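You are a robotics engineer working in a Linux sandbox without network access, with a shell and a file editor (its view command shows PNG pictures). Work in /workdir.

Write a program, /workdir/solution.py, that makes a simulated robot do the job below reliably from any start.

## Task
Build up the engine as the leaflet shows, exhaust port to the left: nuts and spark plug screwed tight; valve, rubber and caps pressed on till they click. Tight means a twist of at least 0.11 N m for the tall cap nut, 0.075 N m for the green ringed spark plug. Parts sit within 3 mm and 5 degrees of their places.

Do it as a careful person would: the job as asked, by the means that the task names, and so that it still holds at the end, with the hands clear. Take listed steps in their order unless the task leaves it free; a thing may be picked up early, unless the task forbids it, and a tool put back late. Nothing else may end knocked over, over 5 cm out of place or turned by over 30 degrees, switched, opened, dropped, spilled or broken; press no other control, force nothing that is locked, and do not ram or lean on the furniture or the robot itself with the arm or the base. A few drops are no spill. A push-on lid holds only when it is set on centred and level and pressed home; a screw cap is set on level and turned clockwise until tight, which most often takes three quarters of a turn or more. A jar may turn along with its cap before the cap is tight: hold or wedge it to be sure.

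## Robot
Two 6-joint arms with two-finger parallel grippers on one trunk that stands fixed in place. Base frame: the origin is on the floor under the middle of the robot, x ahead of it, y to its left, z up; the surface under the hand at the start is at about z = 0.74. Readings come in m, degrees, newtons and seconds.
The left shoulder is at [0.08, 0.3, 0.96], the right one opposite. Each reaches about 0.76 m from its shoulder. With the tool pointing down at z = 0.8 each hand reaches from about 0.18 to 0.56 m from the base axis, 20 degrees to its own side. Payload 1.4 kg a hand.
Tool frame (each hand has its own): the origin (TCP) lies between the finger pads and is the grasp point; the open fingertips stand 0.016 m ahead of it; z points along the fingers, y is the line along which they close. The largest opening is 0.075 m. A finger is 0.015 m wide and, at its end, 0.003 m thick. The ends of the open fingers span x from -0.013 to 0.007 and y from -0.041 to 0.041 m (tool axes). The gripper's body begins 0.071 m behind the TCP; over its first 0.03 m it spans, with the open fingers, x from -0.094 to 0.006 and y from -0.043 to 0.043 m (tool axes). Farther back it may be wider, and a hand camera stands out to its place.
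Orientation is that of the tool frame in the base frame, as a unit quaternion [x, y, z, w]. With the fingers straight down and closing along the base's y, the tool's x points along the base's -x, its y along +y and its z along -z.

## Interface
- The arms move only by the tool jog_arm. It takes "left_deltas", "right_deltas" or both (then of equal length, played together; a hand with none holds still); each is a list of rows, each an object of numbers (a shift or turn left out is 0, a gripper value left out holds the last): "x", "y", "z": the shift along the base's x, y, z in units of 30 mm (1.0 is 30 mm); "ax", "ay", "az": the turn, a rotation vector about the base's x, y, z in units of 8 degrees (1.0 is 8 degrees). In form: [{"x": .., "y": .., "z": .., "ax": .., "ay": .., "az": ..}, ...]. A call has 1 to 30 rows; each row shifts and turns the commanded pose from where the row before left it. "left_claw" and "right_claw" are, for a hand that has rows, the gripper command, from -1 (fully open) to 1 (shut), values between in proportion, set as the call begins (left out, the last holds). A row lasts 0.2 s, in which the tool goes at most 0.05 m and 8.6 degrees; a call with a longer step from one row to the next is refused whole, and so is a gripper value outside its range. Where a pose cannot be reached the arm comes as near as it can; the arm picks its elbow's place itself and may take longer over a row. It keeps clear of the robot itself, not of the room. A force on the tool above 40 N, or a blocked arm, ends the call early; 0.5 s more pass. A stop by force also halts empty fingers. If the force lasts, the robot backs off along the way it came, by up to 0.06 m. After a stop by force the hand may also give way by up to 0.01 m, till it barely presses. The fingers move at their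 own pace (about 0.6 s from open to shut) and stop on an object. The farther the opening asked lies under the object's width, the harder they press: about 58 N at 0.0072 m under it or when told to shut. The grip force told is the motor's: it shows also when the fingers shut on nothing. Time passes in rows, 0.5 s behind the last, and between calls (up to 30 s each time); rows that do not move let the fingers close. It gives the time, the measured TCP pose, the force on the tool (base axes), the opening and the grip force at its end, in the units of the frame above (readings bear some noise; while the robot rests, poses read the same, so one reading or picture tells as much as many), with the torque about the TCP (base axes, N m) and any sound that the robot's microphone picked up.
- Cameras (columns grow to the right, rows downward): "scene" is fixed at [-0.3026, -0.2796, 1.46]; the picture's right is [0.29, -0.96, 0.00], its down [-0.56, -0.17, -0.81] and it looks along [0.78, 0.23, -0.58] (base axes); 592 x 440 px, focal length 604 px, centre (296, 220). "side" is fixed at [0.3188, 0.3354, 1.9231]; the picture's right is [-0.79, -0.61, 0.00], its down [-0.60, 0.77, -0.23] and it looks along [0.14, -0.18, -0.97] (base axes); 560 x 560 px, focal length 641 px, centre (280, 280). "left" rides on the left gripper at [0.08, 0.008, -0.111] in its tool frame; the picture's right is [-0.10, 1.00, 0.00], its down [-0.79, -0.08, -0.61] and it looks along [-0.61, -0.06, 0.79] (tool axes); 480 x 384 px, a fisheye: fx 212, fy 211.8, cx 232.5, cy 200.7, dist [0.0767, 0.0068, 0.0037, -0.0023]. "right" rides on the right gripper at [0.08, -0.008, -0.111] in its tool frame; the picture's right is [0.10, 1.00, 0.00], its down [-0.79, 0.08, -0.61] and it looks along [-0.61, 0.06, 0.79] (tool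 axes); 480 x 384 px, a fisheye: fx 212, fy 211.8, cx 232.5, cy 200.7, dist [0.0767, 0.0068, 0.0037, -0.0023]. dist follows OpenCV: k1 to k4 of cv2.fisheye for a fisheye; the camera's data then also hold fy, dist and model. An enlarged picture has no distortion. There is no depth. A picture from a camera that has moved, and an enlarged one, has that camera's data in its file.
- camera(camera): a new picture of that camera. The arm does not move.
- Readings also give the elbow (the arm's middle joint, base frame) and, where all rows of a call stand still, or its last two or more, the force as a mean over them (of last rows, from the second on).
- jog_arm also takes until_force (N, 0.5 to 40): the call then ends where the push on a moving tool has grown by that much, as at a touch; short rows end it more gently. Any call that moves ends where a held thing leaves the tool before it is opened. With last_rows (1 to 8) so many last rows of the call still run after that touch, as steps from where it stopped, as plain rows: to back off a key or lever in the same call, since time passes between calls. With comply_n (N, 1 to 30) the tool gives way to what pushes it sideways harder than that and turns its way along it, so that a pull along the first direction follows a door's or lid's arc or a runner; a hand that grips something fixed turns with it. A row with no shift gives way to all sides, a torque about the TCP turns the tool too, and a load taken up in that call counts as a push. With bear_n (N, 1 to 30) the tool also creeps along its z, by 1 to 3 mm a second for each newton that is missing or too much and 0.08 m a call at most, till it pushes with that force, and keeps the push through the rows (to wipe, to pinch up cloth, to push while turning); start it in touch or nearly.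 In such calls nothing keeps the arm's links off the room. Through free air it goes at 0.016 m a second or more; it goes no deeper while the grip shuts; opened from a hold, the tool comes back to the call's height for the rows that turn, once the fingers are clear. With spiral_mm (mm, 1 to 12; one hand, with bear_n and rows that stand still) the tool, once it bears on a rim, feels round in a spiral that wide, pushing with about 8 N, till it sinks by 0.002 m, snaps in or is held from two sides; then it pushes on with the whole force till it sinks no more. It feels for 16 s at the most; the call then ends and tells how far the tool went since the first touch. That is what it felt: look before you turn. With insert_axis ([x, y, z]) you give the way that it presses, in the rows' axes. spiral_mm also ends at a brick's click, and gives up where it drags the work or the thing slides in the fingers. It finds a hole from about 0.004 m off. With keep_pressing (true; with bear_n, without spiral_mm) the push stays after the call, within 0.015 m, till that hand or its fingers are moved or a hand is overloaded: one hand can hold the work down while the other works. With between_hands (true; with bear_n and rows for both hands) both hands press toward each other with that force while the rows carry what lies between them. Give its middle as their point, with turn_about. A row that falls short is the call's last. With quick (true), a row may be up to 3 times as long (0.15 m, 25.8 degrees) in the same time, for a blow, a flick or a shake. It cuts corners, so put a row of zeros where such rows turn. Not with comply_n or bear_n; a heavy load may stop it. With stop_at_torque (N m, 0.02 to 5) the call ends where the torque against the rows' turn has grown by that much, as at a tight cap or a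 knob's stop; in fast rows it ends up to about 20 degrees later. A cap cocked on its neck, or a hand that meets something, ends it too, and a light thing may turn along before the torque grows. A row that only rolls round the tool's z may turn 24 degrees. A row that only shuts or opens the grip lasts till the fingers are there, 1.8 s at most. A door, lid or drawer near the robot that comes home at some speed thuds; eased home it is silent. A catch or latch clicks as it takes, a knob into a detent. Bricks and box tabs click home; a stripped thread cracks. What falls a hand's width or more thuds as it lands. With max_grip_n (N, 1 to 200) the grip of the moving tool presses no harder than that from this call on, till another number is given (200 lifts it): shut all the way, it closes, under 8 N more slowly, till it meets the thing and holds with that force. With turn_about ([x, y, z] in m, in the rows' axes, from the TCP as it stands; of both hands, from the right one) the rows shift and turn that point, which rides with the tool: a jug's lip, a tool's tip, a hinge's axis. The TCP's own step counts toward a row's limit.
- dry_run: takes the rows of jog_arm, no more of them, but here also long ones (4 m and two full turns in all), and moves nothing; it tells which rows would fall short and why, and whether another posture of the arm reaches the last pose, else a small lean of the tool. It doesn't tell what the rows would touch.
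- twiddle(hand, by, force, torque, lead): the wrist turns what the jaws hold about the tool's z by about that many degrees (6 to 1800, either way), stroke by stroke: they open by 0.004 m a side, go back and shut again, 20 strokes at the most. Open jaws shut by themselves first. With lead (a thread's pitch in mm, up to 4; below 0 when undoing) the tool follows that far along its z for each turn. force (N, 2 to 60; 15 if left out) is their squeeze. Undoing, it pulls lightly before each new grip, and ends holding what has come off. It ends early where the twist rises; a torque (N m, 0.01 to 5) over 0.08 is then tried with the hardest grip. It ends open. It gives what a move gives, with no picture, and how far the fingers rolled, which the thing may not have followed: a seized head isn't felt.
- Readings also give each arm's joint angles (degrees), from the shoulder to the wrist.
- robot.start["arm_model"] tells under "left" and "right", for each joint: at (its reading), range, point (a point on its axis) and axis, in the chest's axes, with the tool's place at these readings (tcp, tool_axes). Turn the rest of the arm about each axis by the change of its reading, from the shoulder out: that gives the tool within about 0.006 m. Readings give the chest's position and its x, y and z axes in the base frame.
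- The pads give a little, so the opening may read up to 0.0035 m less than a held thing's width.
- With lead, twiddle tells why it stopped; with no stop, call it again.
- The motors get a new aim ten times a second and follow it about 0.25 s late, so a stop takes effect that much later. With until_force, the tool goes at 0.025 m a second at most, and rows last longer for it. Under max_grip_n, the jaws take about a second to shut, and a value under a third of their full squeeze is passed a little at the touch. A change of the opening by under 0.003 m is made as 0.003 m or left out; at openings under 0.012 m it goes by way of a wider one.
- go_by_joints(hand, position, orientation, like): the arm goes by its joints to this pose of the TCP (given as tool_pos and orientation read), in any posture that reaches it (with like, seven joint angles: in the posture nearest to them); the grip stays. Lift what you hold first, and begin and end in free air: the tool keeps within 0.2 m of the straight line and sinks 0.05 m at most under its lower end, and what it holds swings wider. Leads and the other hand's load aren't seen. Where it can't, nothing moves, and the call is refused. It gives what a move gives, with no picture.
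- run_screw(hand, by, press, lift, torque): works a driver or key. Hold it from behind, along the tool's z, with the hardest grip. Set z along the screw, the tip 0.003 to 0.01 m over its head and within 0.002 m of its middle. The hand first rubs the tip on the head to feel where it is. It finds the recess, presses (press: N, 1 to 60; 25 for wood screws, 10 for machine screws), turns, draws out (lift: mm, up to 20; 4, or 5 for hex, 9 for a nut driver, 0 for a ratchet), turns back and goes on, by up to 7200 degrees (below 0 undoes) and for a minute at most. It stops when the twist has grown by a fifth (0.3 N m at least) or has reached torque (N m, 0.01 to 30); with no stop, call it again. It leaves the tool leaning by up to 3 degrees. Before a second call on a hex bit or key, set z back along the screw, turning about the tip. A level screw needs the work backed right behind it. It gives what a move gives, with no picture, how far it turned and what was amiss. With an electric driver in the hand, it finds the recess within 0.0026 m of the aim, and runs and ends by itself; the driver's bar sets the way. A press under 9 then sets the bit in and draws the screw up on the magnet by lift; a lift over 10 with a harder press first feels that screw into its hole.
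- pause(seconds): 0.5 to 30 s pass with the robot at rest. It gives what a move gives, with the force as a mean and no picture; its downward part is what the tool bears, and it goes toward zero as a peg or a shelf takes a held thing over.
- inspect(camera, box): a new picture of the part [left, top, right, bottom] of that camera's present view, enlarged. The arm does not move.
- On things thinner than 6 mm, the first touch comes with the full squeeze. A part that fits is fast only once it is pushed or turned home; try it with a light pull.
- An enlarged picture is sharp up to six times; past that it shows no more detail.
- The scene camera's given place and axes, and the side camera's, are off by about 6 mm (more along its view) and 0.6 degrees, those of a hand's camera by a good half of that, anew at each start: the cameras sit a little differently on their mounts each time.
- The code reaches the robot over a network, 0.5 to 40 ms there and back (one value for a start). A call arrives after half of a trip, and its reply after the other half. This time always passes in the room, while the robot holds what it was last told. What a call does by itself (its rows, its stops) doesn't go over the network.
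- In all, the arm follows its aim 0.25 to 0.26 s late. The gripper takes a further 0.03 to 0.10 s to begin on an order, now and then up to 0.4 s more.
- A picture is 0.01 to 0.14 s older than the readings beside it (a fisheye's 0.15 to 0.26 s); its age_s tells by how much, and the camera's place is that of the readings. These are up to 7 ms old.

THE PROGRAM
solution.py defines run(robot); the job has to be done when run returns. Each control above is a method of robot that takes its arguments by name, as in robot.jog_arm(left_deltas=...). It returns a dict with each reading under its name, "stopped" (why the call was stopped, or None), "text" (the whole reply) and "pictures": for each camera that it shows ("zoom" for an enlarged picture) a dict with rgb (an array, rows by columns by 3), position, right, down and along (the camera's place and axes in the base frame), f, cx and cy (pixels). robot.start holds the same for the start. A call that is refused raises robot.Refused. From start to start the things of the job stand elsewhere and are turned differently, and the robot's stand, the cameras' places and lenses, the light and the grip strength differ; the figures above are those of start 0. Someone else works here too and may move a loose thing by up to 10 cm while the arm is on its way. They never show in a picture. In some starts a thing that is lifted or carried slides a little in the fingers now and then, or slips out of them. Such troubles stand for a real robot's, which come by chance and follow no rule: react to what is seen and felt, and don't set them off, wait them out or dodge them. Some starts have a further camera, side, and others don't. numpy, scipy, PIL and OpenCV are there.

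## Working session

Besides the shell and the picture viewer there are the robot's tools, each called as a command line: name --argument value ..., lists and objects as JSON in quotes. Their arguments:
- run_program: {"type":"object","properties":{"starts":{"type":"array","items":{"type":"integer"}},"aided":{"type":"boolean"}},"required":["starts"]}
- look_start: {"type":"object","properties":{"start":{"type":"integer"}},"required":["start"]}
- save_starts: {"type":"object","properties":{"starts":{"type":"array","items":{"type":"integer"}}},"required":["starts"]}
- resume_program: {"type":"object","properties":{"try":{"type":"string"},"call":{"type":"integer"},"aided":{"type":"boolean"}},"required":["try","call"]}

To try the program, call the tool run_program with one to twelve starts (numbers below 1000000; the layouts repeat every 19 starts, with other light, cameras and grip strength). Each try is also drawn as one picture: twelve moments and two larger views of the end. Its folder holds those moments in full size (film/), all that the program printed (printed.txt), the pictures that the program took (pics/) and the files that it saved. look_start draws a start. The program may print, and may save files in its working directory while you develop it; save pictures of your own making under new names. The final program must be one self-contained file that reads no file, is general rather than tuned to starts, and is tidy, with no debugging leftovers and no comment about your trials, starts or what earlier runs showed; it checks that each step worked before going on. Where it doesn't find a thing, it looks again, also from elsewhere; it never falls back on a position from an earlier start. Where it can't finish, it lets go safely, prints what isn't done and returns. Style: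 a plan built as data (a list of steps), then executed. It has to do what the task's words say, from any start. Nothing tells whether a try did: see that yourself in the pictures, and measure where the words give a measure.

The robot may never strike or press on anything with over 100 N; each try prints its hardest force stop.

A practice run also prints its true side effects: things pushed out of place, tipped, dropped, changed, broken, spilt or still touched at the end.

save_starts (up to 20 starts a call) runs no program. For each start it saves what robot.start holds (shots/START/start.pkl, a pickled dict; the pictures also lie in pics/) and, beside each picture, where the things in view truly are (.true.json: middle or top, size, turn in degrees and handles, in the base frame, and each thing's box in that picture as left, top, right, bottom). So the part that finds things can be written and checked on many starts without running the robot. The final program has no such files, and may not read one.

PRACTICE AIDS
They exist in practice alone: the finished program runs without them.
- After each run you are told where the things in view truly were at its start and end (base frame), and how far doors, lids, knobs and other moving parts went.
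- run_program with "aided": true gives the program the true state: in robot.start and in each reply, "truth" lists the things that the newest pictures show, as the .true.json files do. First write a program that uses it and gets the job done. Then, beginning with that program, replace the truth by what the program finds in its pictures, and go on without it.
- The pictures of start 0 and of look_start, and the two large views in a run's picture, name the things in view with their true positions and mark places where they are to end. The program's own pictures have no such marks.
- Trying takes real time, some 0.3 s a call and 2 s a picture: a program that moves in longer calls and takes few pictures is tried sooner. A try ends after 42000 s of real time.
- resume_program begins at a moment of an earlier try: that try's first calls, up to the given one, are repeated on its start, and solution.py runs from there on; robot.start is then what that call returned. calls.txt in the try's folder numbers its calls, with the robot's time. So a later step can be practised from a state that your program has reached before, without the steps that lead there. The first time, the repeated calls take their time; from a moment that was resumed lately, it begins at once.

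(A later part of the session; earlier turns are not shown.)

```bash
cd /workdir; d=$(ls -d runs/* | tail -1); cat $d/printed.txt | cut -c1-420; ls $d/pics | wc -l
```

```text
/workdir/runs/003_start0 ['.link', 'solution.py', 'printed.txt', 'pics'] 2
start t 0.0 [0.3982, 0.3018, 0.8829] [0.012, 1.0, 0.01, 0.005] [-0.3, -0.8, 0.0] [-0.01, -0.02, -0.01] [0.4, 26.6, 0.0, 93.9, 59.0, 91.1, -1.0] 0.075 None ['scene', 'right', 'left', 'side'] real 0.00
up t 1.4 [0.4066, 0.3013, 0.9918] [0.012, 1.0, 0.01, 0.011] [-0.2, -0.2, -2.8] [0.0, -0.07, 0.01] [0.4, 26.0, 0.0, 69.6, 83.1, 91.1, -1.0] 0.075 None [] real 0.85
t: 1.4
left_tool_pos: [0.4066, 0.3013, 0.9918]
left_orientation: [0.012, 1.0, 0.01, 0.011]
left_ft_force: [-0.2, -0.2, -2.8]
left_ft_torque: [0.0, -0.07, 0.01]
left_opening: 0.075
left_grasp_force: 0.0
left_joint angles: [0.4, 26.0, 0.0, 69.6, 83.1, 91.1, -1.0]
left_elbow: [0.1959, 0.299, 1.197]
right_tool_pos: [0.4056, -0.3046, 0.9895]
right_orientation: [-0.006, 1.0, -0.01, 0.008]
right_ft_force: [0.8, 0.6, -3.6]
right_ft_torque: [0.01, -0.09, 0.02]
right_opening: 0.075
right_grasp_force: 0.0
right_joint angles: [-0.1, 26.0, 0.0, 70.2, 82.9, 91.2, -0.8]
right_elbow: [0.1961, -0.3, 1.1968]
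left joints allow a turn about the tool's z of: [120.0, -120.0]
right joints allow a turn about the tool's z of: [120.0, -120.0]
chest position: [0.0001, 0.0, 0.9602]
chest axes: [[1.0, 0.0, 0.0], [0.0, 1.0, 0.0], [0.0, 0.0, 1.0]]
pause t 2.9 [0.3996, 0.3013, 0.9933] [0.012, 1.0, 0.01, -0.004] [-1.2, -0.3, -3.2] [0.02, -0.09, -0.01] [0.4, 26.0, 0.0, 69.6, 84.9, 91.1, -1.0] 0.075 None [] real 1.60
zero t 3.5 [0.3997, 0.3013, 0.9933] [0.012, 1.0, 0.01, -0.004] [-1.2, -0.2, -2.0] [-0.02, -0.03, 0.0] [0.4, 26.0, 0.0, 69.6, 84.9, 91.1, -1.0] 0.075 None [] real 2.07
zero t 4.3 [0.3997, 0.3013, 0.9934] [0.012, 1.0, 0.01, -0.004] [-1.2, -0.6, -2.3] [-0.03, -0.07, -0.02] [0.4, 26.0, 0.0, 69.5, 84.9, 91.1, -1.0] 0.075 None [] real 2.47
zero t 5.0 [0.3998, 0.3013, 0.9935] [0.012, 1.0, 0.01, -0.004] [-0.9, -0.2, -3.0] [0.03, -0.08, 0.03] [0.4, 26.0, 0.0, 69.5, 84.9, 91.1, -1.0] 0.075 None [] real 2.88
x+1 t 5.7 [0.3996, 0.3013, 0.9936] [0.012, 1.0, 0.01, -0.004] [-3.0, -1.4, -3.9] [0.02, -0.07, -0.02] [0.4, 26.0, 0.0, 69.5, 84.9, 91.1, -1.0] 0.075 None [] real 3.29
x+1 t 6.4 [0.4, 0.3015, 0.9949] [0.012, 1.0, 0.01, -0.003] [-3.1, -0.9, -4.5] [0.0, -0.08, -0.02] [0.4, 26.0, 0.0, 69.2, 85.1, 91.1, -1.0] 0.075 None [] real 3.91
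x+1 t 7.1 [0.4003, 0.3016, 0.9959] [0.012, 1.0, 0.01, -0.001] [-5.4, 0.5, -4.2] [-0.01, -0.08, -0.02] [0.4, 26.0, 0.0, 68.9, 85.2, 91.1, -1.0] 0.075 None [] real 4.35
x+1 t 7.8 [0.4021, 0.3013, 0.9983] [0.012, 1.0, 0.01, 0.003] [-5.2, -0.4, -3.8] [-0.02, -0.1, -0.07] [0.5, 26.0, 0.0, 68.2, 85.4, 91.1, -1.0] 0.075 None [] real 4.80
x+1 t 8.5 [0.4023, 0.3014, 0.9993] [0.012, 1.0, 0.01, 0.004] [-5.6, 0.5, -4.7] [-0.01, -0.1, 0.01] [0.4, 26.0, 0.0, 68.0, 85.6, 91.1, -1.0] 0.075 None [] real 5.25
x+1 t 9.2 [0.4035, 0.3017, 1.0015] [0.012, 1.0, 0.01, 0.007] [-8.1, 0.9, -5.1] [0.02, -0.09, 0.01] [0.4, 26.1, 0.0, 67.4, 85.7, 91.1, -1.0] 0.075 None [] real 5.57
x-1 t 9.9 [0.4039, 0.3016, 1.0018] [0.012, 1.0, 0.01, 0.008] [-4.2, -0.1, -2.6] [-0.02, -0.09, -0.01] [0.4, 26.1, 0.0, 67.3, 85.7, 91.1, -1.0] 0.075 None [] real 6.00
x-1 t 10.6 [0.4039, 0.3017, 1.0019] [0.012, 1.0, 0.01, 0.008] [-0.1, 0.0, -0.3] [0.03, -0.05, -0.01] [0.4, 26.0, 0.0, 67.3, 85.7, 91.1, -1.0] 0.075 None [] real 6.44
x-1 t 11.3 [0.4039, 0.3016, 1.0019] [0.012, 1.0, 0.009, 0.009] [1.8, -0.7, -0.1] [0.01, -0.05, -0.02] [0.4, 26.0, 0.0, 67.4, 85.6, 91.1, -1.0] 0.075 None [] real 6.81
x-1 t 12.0 [0.4039, 0.3014, 1.0019] [0.012, 1.0, 0.009, 0.009] [4.2, 0.1, 2.5] [-0.01, -0.02, 0.03] [0.4, 26.0, 0.0, 67.4, 85.6, 91.1, -1.0] 0.075 None [] real 7.30
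x-1 t 12.7 [0.4034, 0.3016, 1.0014] [0.012, 1.0, 0.009, 0.008] [6.5, -0.3, 2.3] [0.03, -0.02, 0.03] [0.4, 26.0, 0.0, 67.6, 85.6, 91.1, -1.0] 0.075 None [] real 7.71
x-1 t 13.4 [0.4031, 0.3018, 1.0012] [0.012, 1.0, 0.009, 0.007] [6.5, 0.0, 3.2] [0.0, -0.06, 0.02] [0.4, 26.0, 0.0, 67.6, 85.6, 91.1, -1.0] 0.075 None [] real 8.16
y+1 t 14.1 [0.4024, 0.3021, 1.0001] [0.012, 1.0, 0.009, 0.005] [7.4, -1.0, 4.1] [0.02, -0.05, 0.02] [0.3, 25.9, 0.0, 67.9, 85.6, 91.1, -1.0] 0.075 None [] real 8.62
y+1 t 14.8 [0.4023, 0.3022, 1.0001] [0.012, 1.0, 0.009, 0.005] [7.2, -0.6, 3.9] [0.0, -0.02, 0.04] [0.3, 25.9, 0.0, 67.9, 85.6, 91.1, -1.0] 0.075 None [] real 9.07
y+1 t 15.5 [0.4022, 0.3023, 1.0] [0.012, 1.0, 0.009, 0.005] [4.5, -2.2, 2.6] [0.02, -0.04, 0.08] [0.3, 25.9, 0.0, 67.9, 85.6, 91.1, -1.0] 0.075 None [] real 9.52
y+1 t 16.2 [0.4022, 0.3024, 1.0] [0.012, 1.0, 0.009, 0.005] [5.8, -0.7, 2.0] [-0.02, -0.01, 0.03] [0.3, 25.9, 0.0, 67.9, 85.6, 91.1, -1.0] 0.075 None [] real 9.83
y+1 t 16.9 [0.4022, 0.3026, 1.0] [0.012, 1.0, 0.009, 0.005] [7.6, -1.8, 2.1] [0.0, -0.04, 0.05] [0.2, 25.9, 0.0, 68.0, 85.6, 91.1, -1.1] 0.075 None [] real 10.31
y+1 t 17.6 [0.4017, 0.3041, 1.0003] [0.01, 1.0, 0.009, 0.004] [5.1, -1.2, 2.4] [-0.04, -0.03, 0.1] [0.0, 25.9, 0.0, 68.0, 85.6, 91.1, -1.1] 0.075 None [] real 10.91
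y-1 t 18.3 [0.4017, 0.3042, 1.0003] [0.009, 1.0, 0.01, 0.004] [5.6, -0.7, 2.0] [-0.02, -0.05, 0.05] [0.0, 25.9, 0.0, 68.0, 85.6, 91.1, -1.1] 0.075 None [] real 11.30
y-1 t 19.0 [0.4016, 0.3042, 1.0003] [0.009, 1.0, 0.01, 0.004] [5.2, -0.5, 1.7] [0.01, -0.05, 0.03] [0.0, 25.9, 0.0, 68.0, 85.6, 91.1, -1.1] 0.075 None [] real 11.72
y-1 t 19.7 [0.4016, 0.304, 1.0003] [0.009, 1.0, 0.01, 0.004] [5.6, -0.4, 2.0] [-0.04, -0.05, 0.03] [0.0, 25.9, 0.0, 68.0, 85.6, 91.1, -1.1] 0.075 None [] real 12.13
y-1 t 20.4 [0.4016, 0.3037, 1.0003] [0.01, 1.0, 0.009, 0.004] [4.7, -0.4, 2.1] [0.01, -0.02, 0.04] [0.0, 25.9, 0.0, 68.0, 85.6, 91.1, -1.0] 0.075 None [] real 12.55
y-1 t 21.1 [0.4017, 0.303, 1.0002] [0.01, 1.0, 0.009, 0.004] [6.1, 0.6, 2.2] [0.0, -0.03, 0.01] [0.2, 25.9, 0.0, 68.0, 85.6, 91.1, -1.0] 0.075 None [] real 13.00
y-1 t 21.8 [0.4017, 0.3027, 1.0002] [0.011, 1.0, 0.01, 0.004] [5.8, 0.3, 1.6] [0.03, -0.02, 0.0] [0.2, 25.9, 0.0, 68.0, 85.6, 91.1, -1.0] 0.075 None [] real 13.42
z-1 t 22.5 [0.4015, 0.3025, 0.9999] [0.011, 1.0, 0.01, 0.004] [7.3, 0.0, 3.2] [-0.03, 0.0, -0.04] [0.3, 25.9, 0.0, 68.1, 85.6, 91.1, -1.0] 0.075 None [] real 13.90
z-1 t 23.2 [0.4013, 0.3024, 0.9994] [0.011, 1.0, 0.009, 0.003] [5.5, -0.2, 2.3] [-0.02, 0.05, -0.02] [0.3, 25.9, 0.0, 68.2, 85.6, 91.1, -1.0] 0.075 None [] real 14.45
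z-1 t 23.9 [0.4004, 0.3023, 0.9985] [0.011, 1.0, 0.01, 0.001] [6.3, -0.2, 3.4] [0.0, 0.01, -0.02] [0.3, 25.9, 0.0, 68.5, 85.6, 91.1, -1.0] 0.075 None [] real 14.77
z-1 t 24.6 [0.3994, 0.3025, 0.9974] [0.011, 1.0, 0.01, -0.002] [7.9, -0.5, 4.0] [-0.04, 0.06, -0.01] [0.2, 25.9, 0.0, 68.8, 85.5, 91.1, -1.0] 0.075 None [] real 15.19
z-1 t 25.4 [0.3983, 0.3024, 0.9962] [0.011, 1.0, 0.01, -0.004] [7.6, -0.4, 3.4] [-0.01, 0.09, -0.06] [0.3, 25.8, 0.0, 69.2, 85.5, 91.1, -1.0] 0.075 None [] real 15.64
z-1 t 26.1 [0.3984, 0.3025, 0.9952] [0.011, 1.0, 0.01, -0.004] [7.1, -1.2, 3.2] [-0.01, 0.11, -0.03] [0.3, 25.8, 0.0, 69.4, 85.2, 91.1, -1.0] 0.075 None [] real 16.02
z+1 t 26.8 [0.3984, 0.3024, 0.9952] [0.011, 1.0, 0.01, -0.004] [4.5, 0.0, 1.9] [-0.04, 0.05, 0.0] [0.3, 25.8, 0.0, 69.4, 85.2, 91.1, -1.0] 0.075 None [] real 16.41
z+1 t 27.5 [0.3983, 0.3024, 0.9953] [0.011, 1.0, 0.01, -0.004] [4.6, 0.2, 1.1] [-0.03, 0.06, 0.03] [0.3, 25.8, 0.0, 69.4, 85.3, 91.1, -1.0] 0.075 None [] real 16.81
z+1 t 28.2 [0.3982, 0.3024, 0.9953] [0.011, 1.0, 0.01, -0.004] [3.4, 0.7, -0.1] [0.01, 0.06, 0.0] [0.3, 25.8, 0.0, 69.4, 85.3, 91.1, -1.0] 0.075 None [] real 17.24
z+1 t 28.9 [0.3981, 0.3024, 0.9954] [0.012, 1.0, 0.01, -0.005] [2.4, 0.4, -0.9] [0.03, -0.01, -0.01] [0.3, 25.8, 0.0, 69.4, 85.3, 91.1, -1.0] 0.075 None [] real 17.90
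z+1 t 29.6 [0.398, 0.3023, 0.9955] [0.012, 1.0, 0.01, -0.005] [0.4, -0.6, -1.5] [0.05, -0.06, -0.03] [0.3, 25.8, 0.0, 69.4, 85.4, 91.1, -1.0] 0.075 None [] real 18.36
z+1 t 30.3 [0.3979, 0.3023, 0.9956] [0.012, 1.0, 0.01, -0.005] [0.0, 0.6, -2.1] [-0.01, -0.05, 0.0] [0.3, 25.8, 0.0, 69.4, 85.4, 91.1, -1.0] 0.075 None [] real 18.78
out t 31.6 [0.3977, 0.4204, 1.0048] [-0.003, 1.0, 0.017, 0.013] [-8.3, -3.5, -6.0] [0.0, -0.05, 0.14] [-17.0, 28.4, 0.0, 63.0, 86.6, 91.4, -16.7] 0.075 None [] real 19.47
left hand would fall short: row 1 (row 1: joint 4 at its end (1 is at the shoulder); short by 0.298 m and 0.0 degrees; no clear posture reaches the last pose from here)
real 20.13
real 20.54
real 20.89
real 21.22
real 21.59
real 21.95
real 22.28
real 22.63
real 22.96
real 23.28
real 23.61
real 23.96
real 24.36
real 24.83
2.77 times; it has an f, cx and cy of its own {'position': array([0.3149, 0.4265, 1.1141]), 'right': array([0.1023, 0.9941, 0.0346]), 'down': array([ 0.7725, -0.1014,  0.627 ]), 'along': array([ 0.6267, -0.0374, -0.7783]), 'f': 588.2, 'cx': 215.6, 'cy': 292.2, 'age_s': 0.182, 'rgb': (480, 480, 3)}
0.53 times; it has an f, cx and cy of its own {'position': array([0.3149, 0.4266, 1.1142]), 'right': array([0.1029, 0.994 , 0.0345]), 'down': array([ 0.7725, -0.1018,  0.6268]), 'along': array([ 0.6266, -0.0378, -0.7785]), 'f': 111.9, 'cx': 239.8, 'cy': 239.8, 'age_s': 0.169, 'rgb': (480, 480, 3)}
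1.32 times; it has an f, cx and cy of its own {'position': array([0.3149, 0.4266, 1.1142]), 'right': array([0.1031, 0.994 , 0.0345]), 'down': array([ 0.7725, -0.102 ,  0.6268]), 'along': array([ 0.6265, -0.0379, -0.7785]), 'f': 279.6, 'cx': 599.4, 'cy': 599.4, 'age_s': 0.179, 'rgb': (480, 480, 3)}
real 26.23
42
```

```bash
cd /workdir/dev; cat > mont.py <<'E'
import sys,cv2,numpy as np
def mont(ims,cols,out='/tmp/a.png',scale=1,gain=1):
    ims=[cv2.imread(i) if isinstance(i,str) else i for i in ims]
    h=max(i.shape[0] for i in ims);w=max(i.shape[1] for i in ims)
    W=np.zeros((h*((len(ims)+cols-1)//cols),w*cols,3),np.uint8)
    for k,i in enumerate(ims):
        if i.ndim==2: i=cv2.cvtColor(i,cv2.COLOR_GRAY2BGR)
        W[k//cols*h:k//cols*h+i.shape[0],k%cols*w:k%cols*w+i.shape[1]]=i
    if gain!=1: W=(255*(W/255.)**(1/gain)).astype(np.uint8)
    if scale!=1: W=cv2.resize(W,None,fx=scale,fy=scale,interpolation=cv2.INTER_AREA if scale<1 else cv2.INTER_CUBIC)
    cv2.imwrite(out,W)
if __name__=='__main__':
    mont(sys.argv[3:],int(sys.argv[1]),scale=float(sys.argv[2]),gain=1.3)
E
ls ../runs/003_start0/pics/*.png | tr '\n' ' ' | sed 's/..\/runs\/003_start0\/pics\///g'; cd ../runs/003_start0/pics; python3 /workdir/dev/mont.py 3 1 00[1-9]_zoom.png
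```

```text
000_left.png 000_right.png 000_scene.png 000_side.png 049_zoom.png 050_zoom.png 051_zoom.png 052_zoom.png 053_zoom.png 054_zoom.png 055_zoom.png 056_zoom.png 057_zoom.png 058_zoom.png 059_zoom.png 060_zoom.png 061_zoom.png 062_left.png 063_zoom.png 064_zoom.png 065_zoom.png [ WARN:0@0.008] global loadsave.cpp:275 findDecoder imread_('00[1-9]_zoom.png'): can't open/read file: check file path/integrity
Traceback (most recent call last):
  File "/workdir/dev/mont.py", line 13, in <module>
    mont(sys.argv[3:],int(sys.argv[1]),scale=float(sys.argv[2]),gain=1.3)
    ~~~~^^^^^^^^^^^^^^^^^^^^^^^^^^^^^^^^^^^^^^^^^^^^^^^^^^^^^^^^^^^^^^^^^
  File "/workdir/dev/mont.py", line 4, in mont
    h=max(i.shape[0] for i in ims);w=max(i.shape[1] for i in ims)
  File "/workdir/dev/mont.py", line 4, in <genexpr>
    h=max(i.shape[0] for i in ims);w=max(i.shape[1] for i in ims)
          ^^^^^^^
AttributeError: 'NoneType' object has no attribute 'shape'
```

View /tmp/a.png

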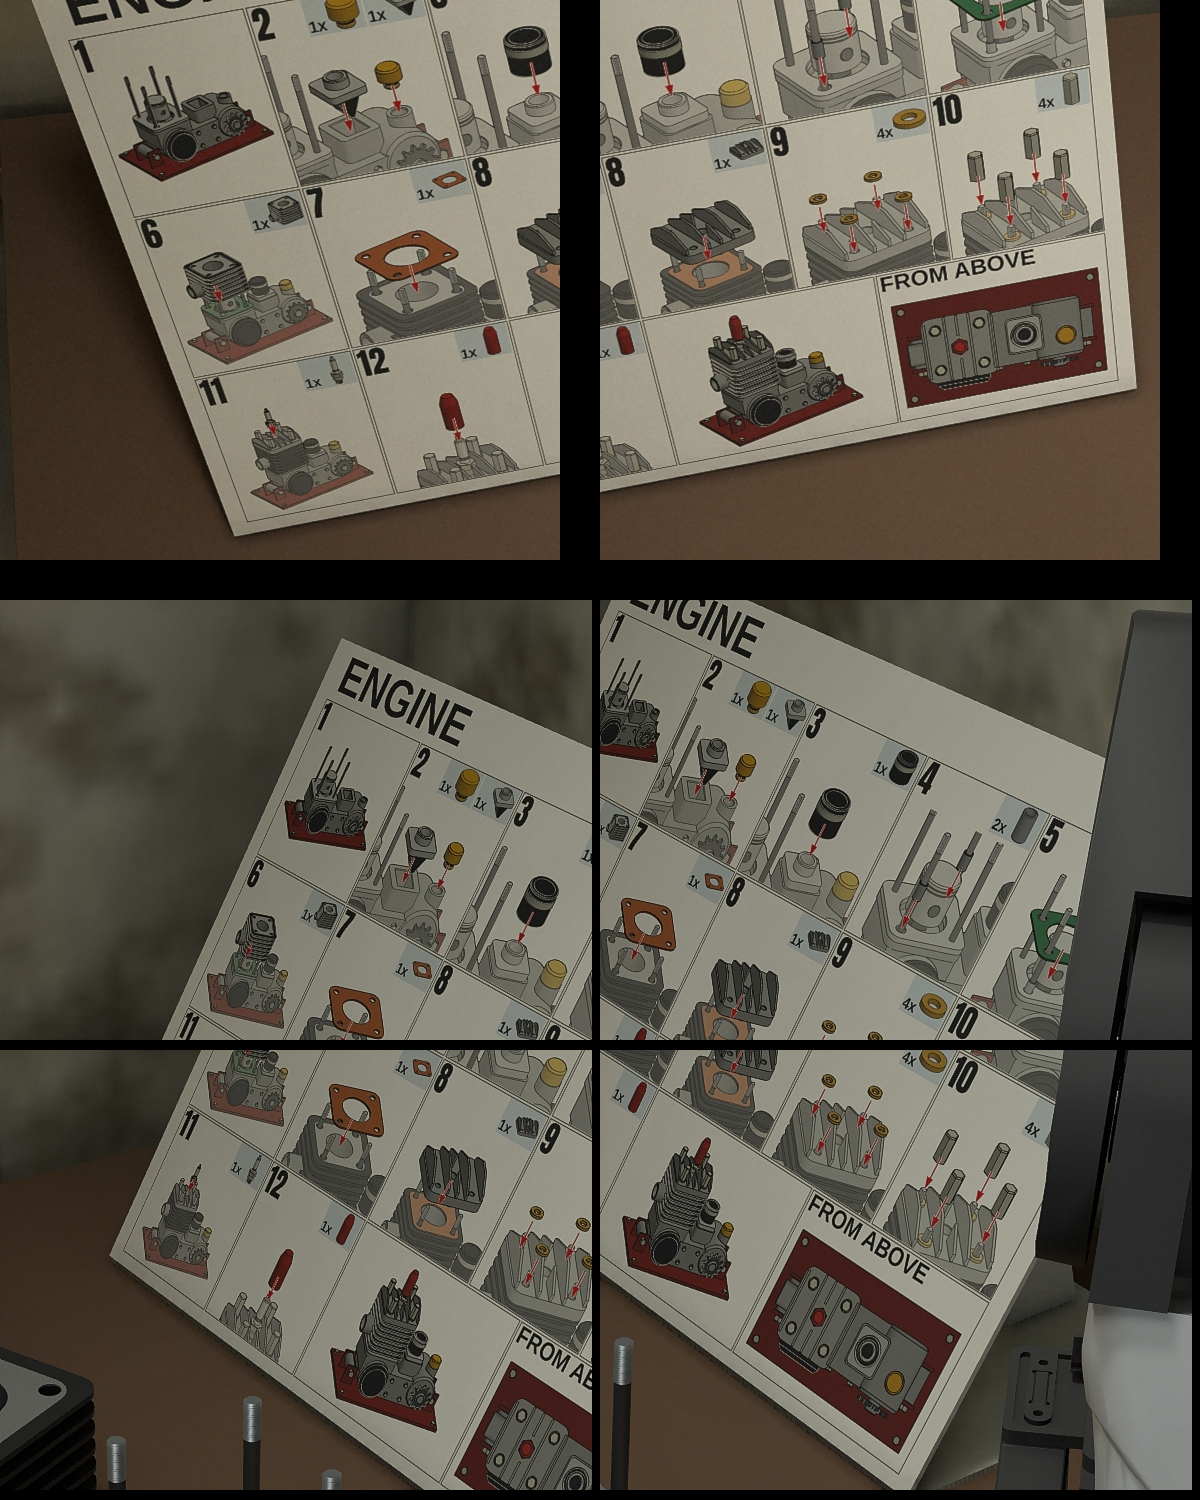

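```bash
cd /workdir/runs/003_start0/pics; python3 /workdir/dev/mont.py 3 1 049_zoom.png 050_zoom.png 051_zoom.png 052_zoom.png 053_zoom.png 054_zoom.png 057_zoom.png 058_zoom.png 059_zoom.png && echo ok
```

```text
ok
```

View /tmp/a.png

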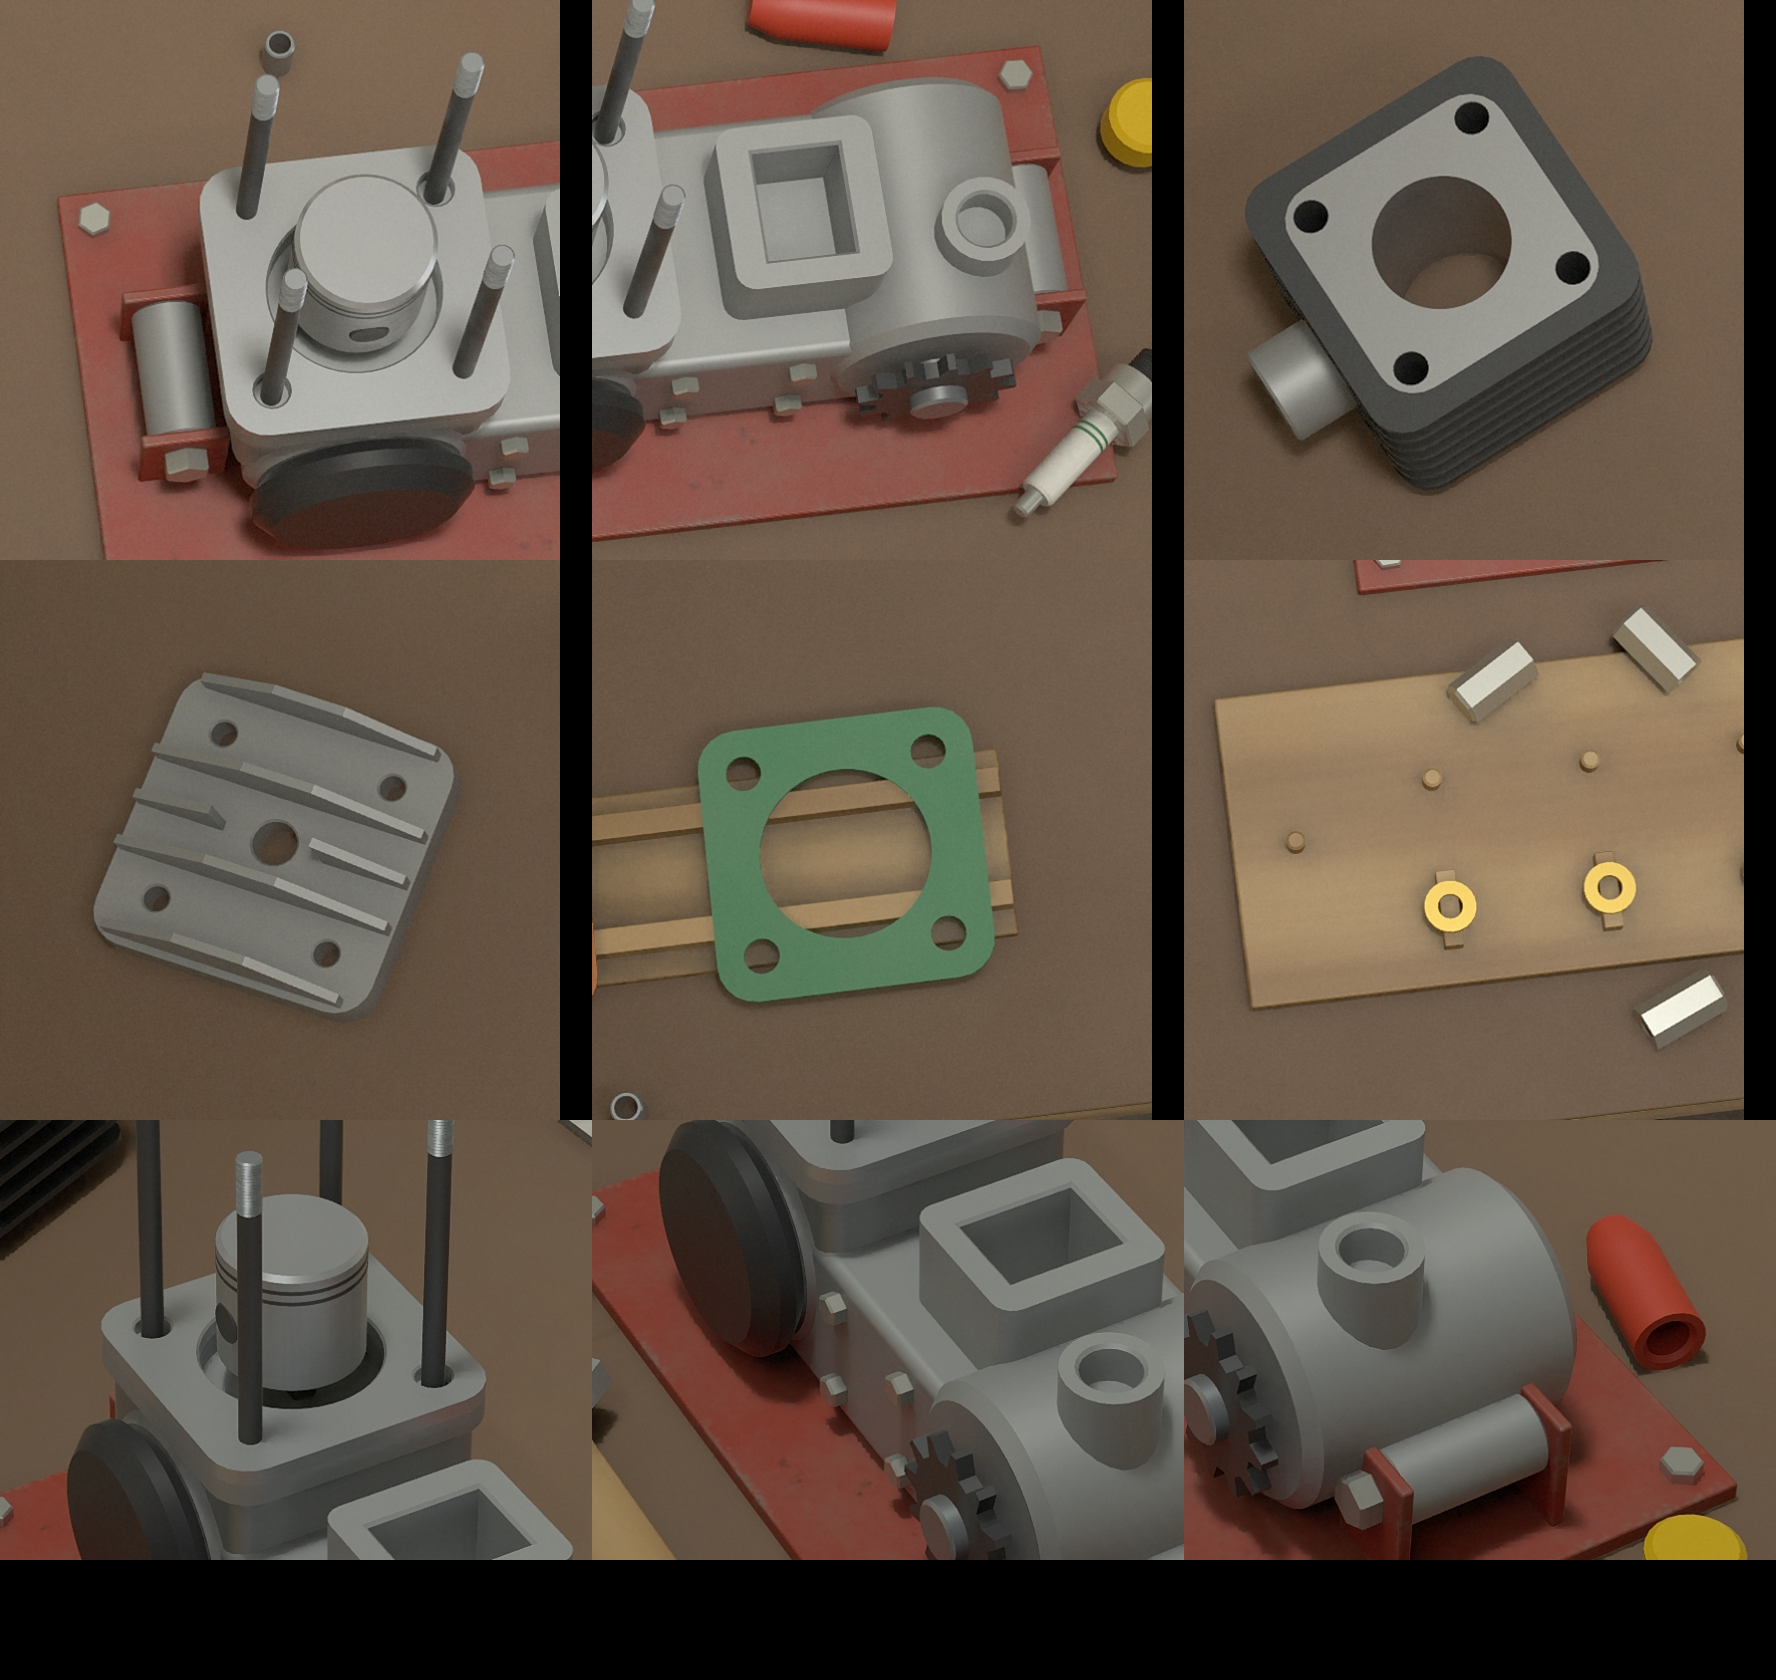

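save_starts --starts '[19,20,21,22,23,24,25,26,27,28,29,30,31,32,33,34,35,36,37]'

```text
shots/19: start.pkl, pics/000_scene.true.json, pics/000_right.true.json, pics/000_left.true.json, pics/000_side.true.json
shots/20: start.pkl, pics/000_scene.true.json, pics/000_right.true.json, pics/000_left.true.json, pics/000_side.true.json
shots/21: start.pkl, pics/000_scene.true.json, pics/000_right.true.json, pics/000_left.true.json, pics/000_side.true.json
shots/22: start.pkl, pics/000_scene.true.json, pics/000_right.true.json, pics/000_left.true.json, pics/000_side.true.json
shots/23: start.pkl, pics/000_scene.true.json, pics/000_right.true.json, pics/000_left.true.json, pics/000_side.true.json
shots/24: start.pkl, pics/000_scene.true.json, pics/000_right.true.json, pics/000_left.true.json, pics/000_side.true.json
shots/25: start.pkl, pics/000_scene.true.json, pics/000_right.true.json, pics/000_left.true.json, pics/000_side.true.json
shots/26: start.pkl, pics/000_scene.true.json, pics/000_right.true.json, pics/000_left.true.json, pics/000_side.true.json
shots/27: start.pkl, pics/000_scene.true.json, pics/000_right.true.json, pics/000_left.true.json, pics/000_side.true.json
shots/28: start.pkl, pics/000_scene.true.json, pics/000_right.true.json, pics/000_left.true.json, pics/000_side.true.json
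shots/29: start.pkl, pics/000_scene.true.json, pics/000_right.true.json, pics/000_left.true.json, pics/000_side.true.json
shots/30: start.pkl, pics/000_scene.true.json, pics/000_right.true.json, pics/000_left.true.json, pics/000_side.true.json
shots/31: start.pkl, pics/000_scene.true.json, pics/000_right.true.json, pics/000_left.true.json, pics/000_side.true.json
shots/32: start.pkl, pics/000_scene.true.json, pics/000_right.true.json, pics/000_left.true.json, pics/000_side.true.json
shots/33: start.pkl, pics/000_scene.true.json, pics/000_right.true.json, pics/000_left.true.json, pics/000_side.true.json
shots/34: start.pkl, pics/000_scene.true.json, pics/000_right.true.json, pics/000_left.true.json, pics/000_side.true.json
shots/35: start.pkl, pics/000_scene.true.json, pics/000_right.true.json, pics/000_left.true.json, pics/000_side.true.json
shots/36: start.pkl, pics/000_scene.true.json, pics/000_right.true.json, pics/000_left.true.json, pics/000_side.true.json
shots/37: start.pkl, pics/000_scene.true.json, pics/000_right.true.json, pics/000_left.true.json, pics/000_side.true.json
```

```bash
cd /workdir; python3 - <<'E'
import pickle,numpy as np,json
np.set_printoptions(precision=2,suppress=True)
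def things(i):
    import glob
    T={}
    for f in glob.glob(f'/workdir/shots/{i}/pics/*.true.json'):
        for t in json.load(open(f))['things']: T[(t['name'],tuple(t['centre']))]=t
    return T
for i in range(19,38):
    s=pickle.load(open(f'shots/{i}/start.pkl','rb'))
    P=s['pictures']
    a=things(i);b=things(i-19)
    print(i,'scene',P['scene']['position'],P['scene']['f'],'side',P['side']['position'] if 'side' in P else None, P['left']['f'],P['left']['cx'],len(set(a)&set(b)))
E
cd dev; python3 mont.py 5 0.6 ../shots/{19,20,21,22,23,24,25,26,27,28,29,30,31,32,33,34,35,36,37,18}/pics/000_scene.png
```

```text
19 scene [-0.06 -0.25  1.73] 549.4 side [0.49 0.51 1.88] 212.0 232.5 16
20 scene [ 0.22 -0.76  1.5 ] 495.2 side [-0.06 -0.13  1.78] 212.0 232.5 16
21 scene [ 0.27 -0.96  1.44] 584.2 side [ 0.1  -0.11  1.91] 212.0 232.5 16
22 scene [-0.36 -0.52  1.73] 604.4 side [0.52 0.38 1.87] 212.0 232.5 16
23 scene [-0.44 -0.46  1.65] 604.4 side [0.45 0.21 1.86] 212.0 232.5 16
24 scene [-0.48 -0.18  1.87] 604.4 side [0.22 0.12 1.9 ] 212.0 232.5 16
25 scene [-0.21 -0.12  1.6 ] 604.4 side [0.47 0.26 1.85] 212.0 232.5 15
26 scene [-0.48 -0.59  1.64] 604.4 side [0.44 0.34 1.9 ] 212.0 232.5 16
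27 scene [ 0.03 -0.06  1.82] 508.0 side [0.59 0.3  2.19] 212.0 232.5 16
28 scene [-0.19 -0.92  1.66] 604.4 side [0.05 0.04 1.81] 212.0 232.5 16
29 scene [-0.51 -0.7   1.67] 604.4 side [0.12 0.03 1.95] 212.0 232.5 16
30 scene [-0.25 -0.13  1.53] 593.7 side [-0.07  0.1   2.13] 212.0 232.5 16
31 scene [-0.04 -0.42  1.66] 604.4 side [0.4  0.05 2.29] 212.0 232.5 16
32 scene [ 0.77 -0.5   1.67] 440.1 side [ 0.08 -0.07  1.9 ] 212.0 232.5 16
33 scene [-0.37 -0.28  1.42] 604.4 side [0.37 0.38 2.22] 212.0 232.5 16
34 scene [-0.32 -0.09  1.5 ] 604.4 side [0.42 0.31 1.85] 212.0 232.5 16
35 scene [-0.17 -0.48  1.61] 604.4 side [-0.1  -0.    2.18] 212.0 232.5 16
36 scene [-0.35 -0.18  1.44] 604.4 side [0.24 0.26 1.92] 212.0 232.5 16
37 scene [0.02 0.01 1.48] 302.9 side [ 0.43 -0.03  1.91] 212.0 232.5 15
```

View /tmp/a.png

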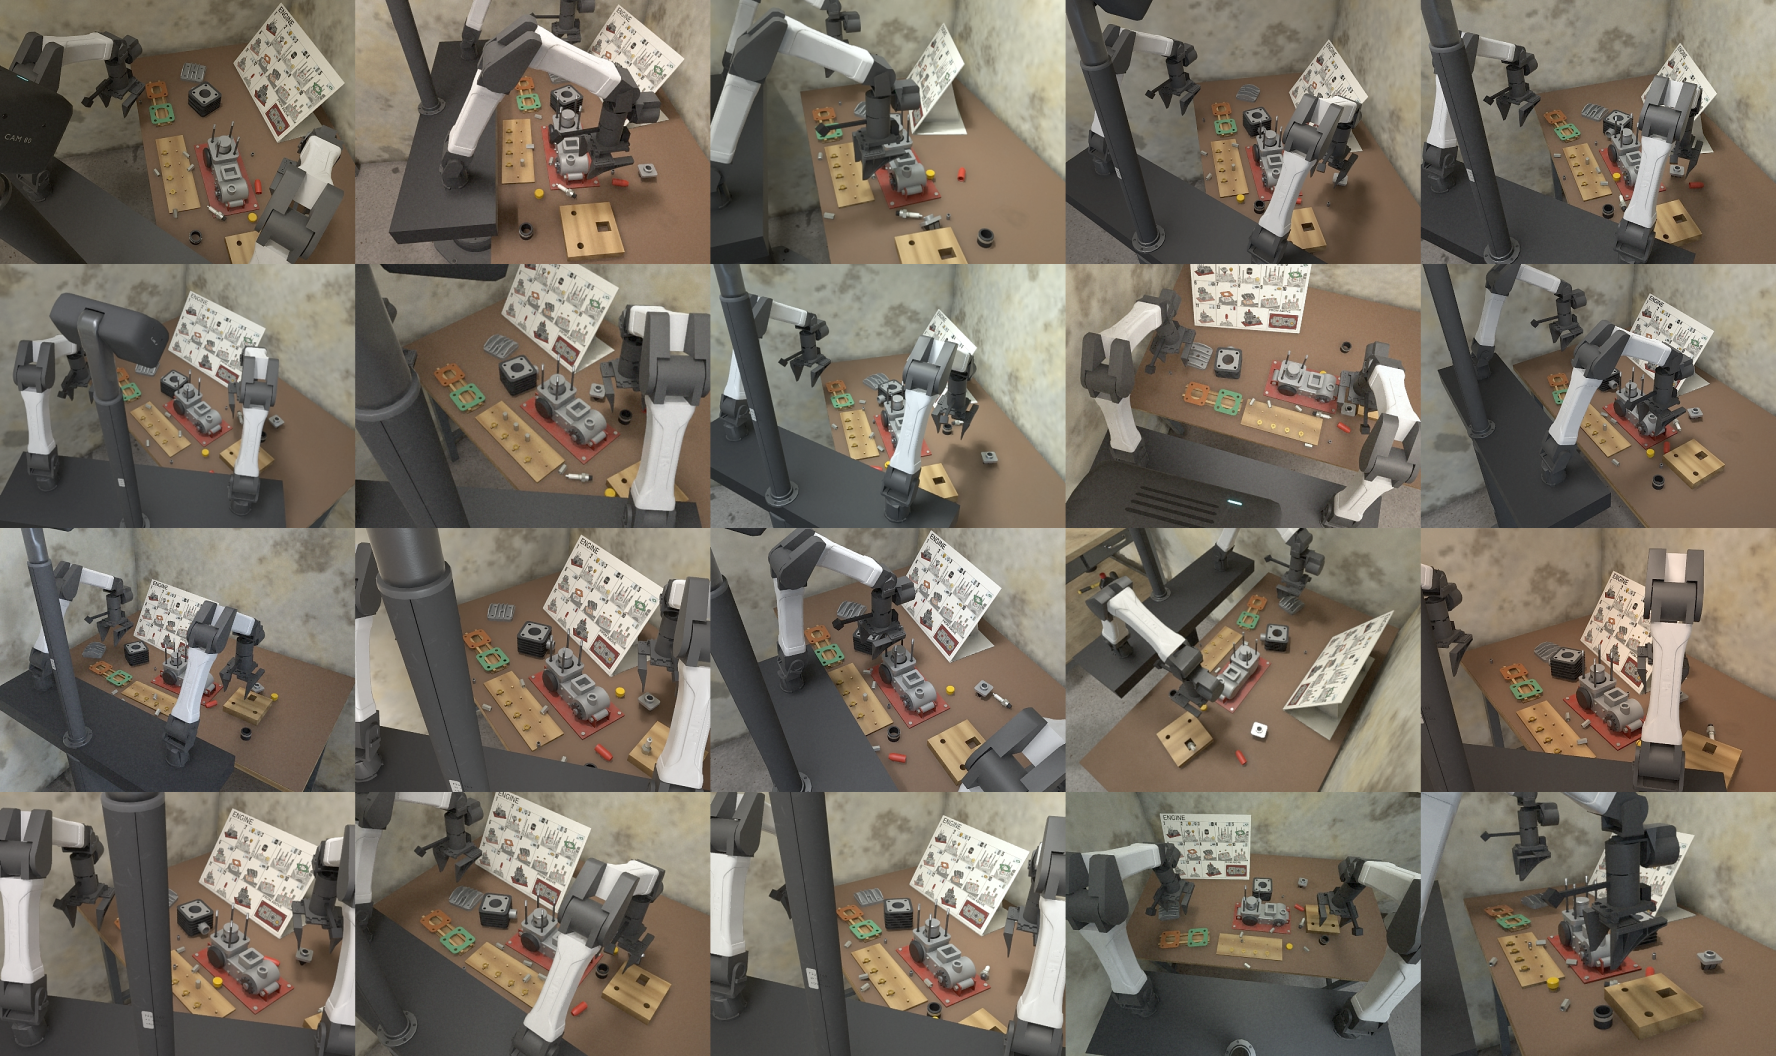

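```bash
cd /workdir
cat > solution.py <<'E'
import numpy as np, pickle, cv2
def run(robot):
    log=[]
    robot.jog_arm(left_deltas=[{'z':.6}]*6,right_deltas=[{'z':.6}]*6)
    robot.jog_arm(left_deltas=[{'y':.9,'x':-.4,'az':.5}]*10,right_deltas=[{'y':-1.2,'x':-.7,'az':-.8}]*10)
    truth={}
    for cam in ('side','scene'):
        r=robot.camera(camera=cam); P=r['pictures'][cam]; log.append((cam,'full',P))
        for t in r['truth']: truth[(t['name'],tuple(t['centre']))]=t
        pts=np.array([t['centre'] for t in truth.values()])
        d=pts-P['position']; uv=np.c_[d@P['right'],d@P['down']]/(d@P['along'])[:,None]*P['f']+[P['cx'],P['cy']]
        H,W=P['rgb'].shape[:2]
        lo=np.maximum(uv.min(0)-45,0); hi=np.minimum(uv.max(0)+45,[W,H])
        w,h=W/4,H/4
        nx=int(np.ceil((hi[0]-lo[0])/w)); ny=int(np.ceil((hi[1]-lo[1])/h))
        for i in range(nx):
            for j in range(ny):
                x=min(lo[0]+i*w,W-w); y=min(lo[1]+j*h,H-h)
                r=robot.inspect(camera=cam,box=[x,y,x+w,y+h]); log.append((cam,'zoom',r['pictures']['zoom']))
                for t in r['truth']: truth[(t['name'],tuple(t['centre']))]=t
    pickle.dump(([(a,b,{k:v for k,v in P.items()}) for a,b,P in log],list(truth.values())),open('data.pkl','wb'))
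E
df -h /workdir | tail -1
```

```text
/dev/vda        252G  1.6G   80G   2% /
```

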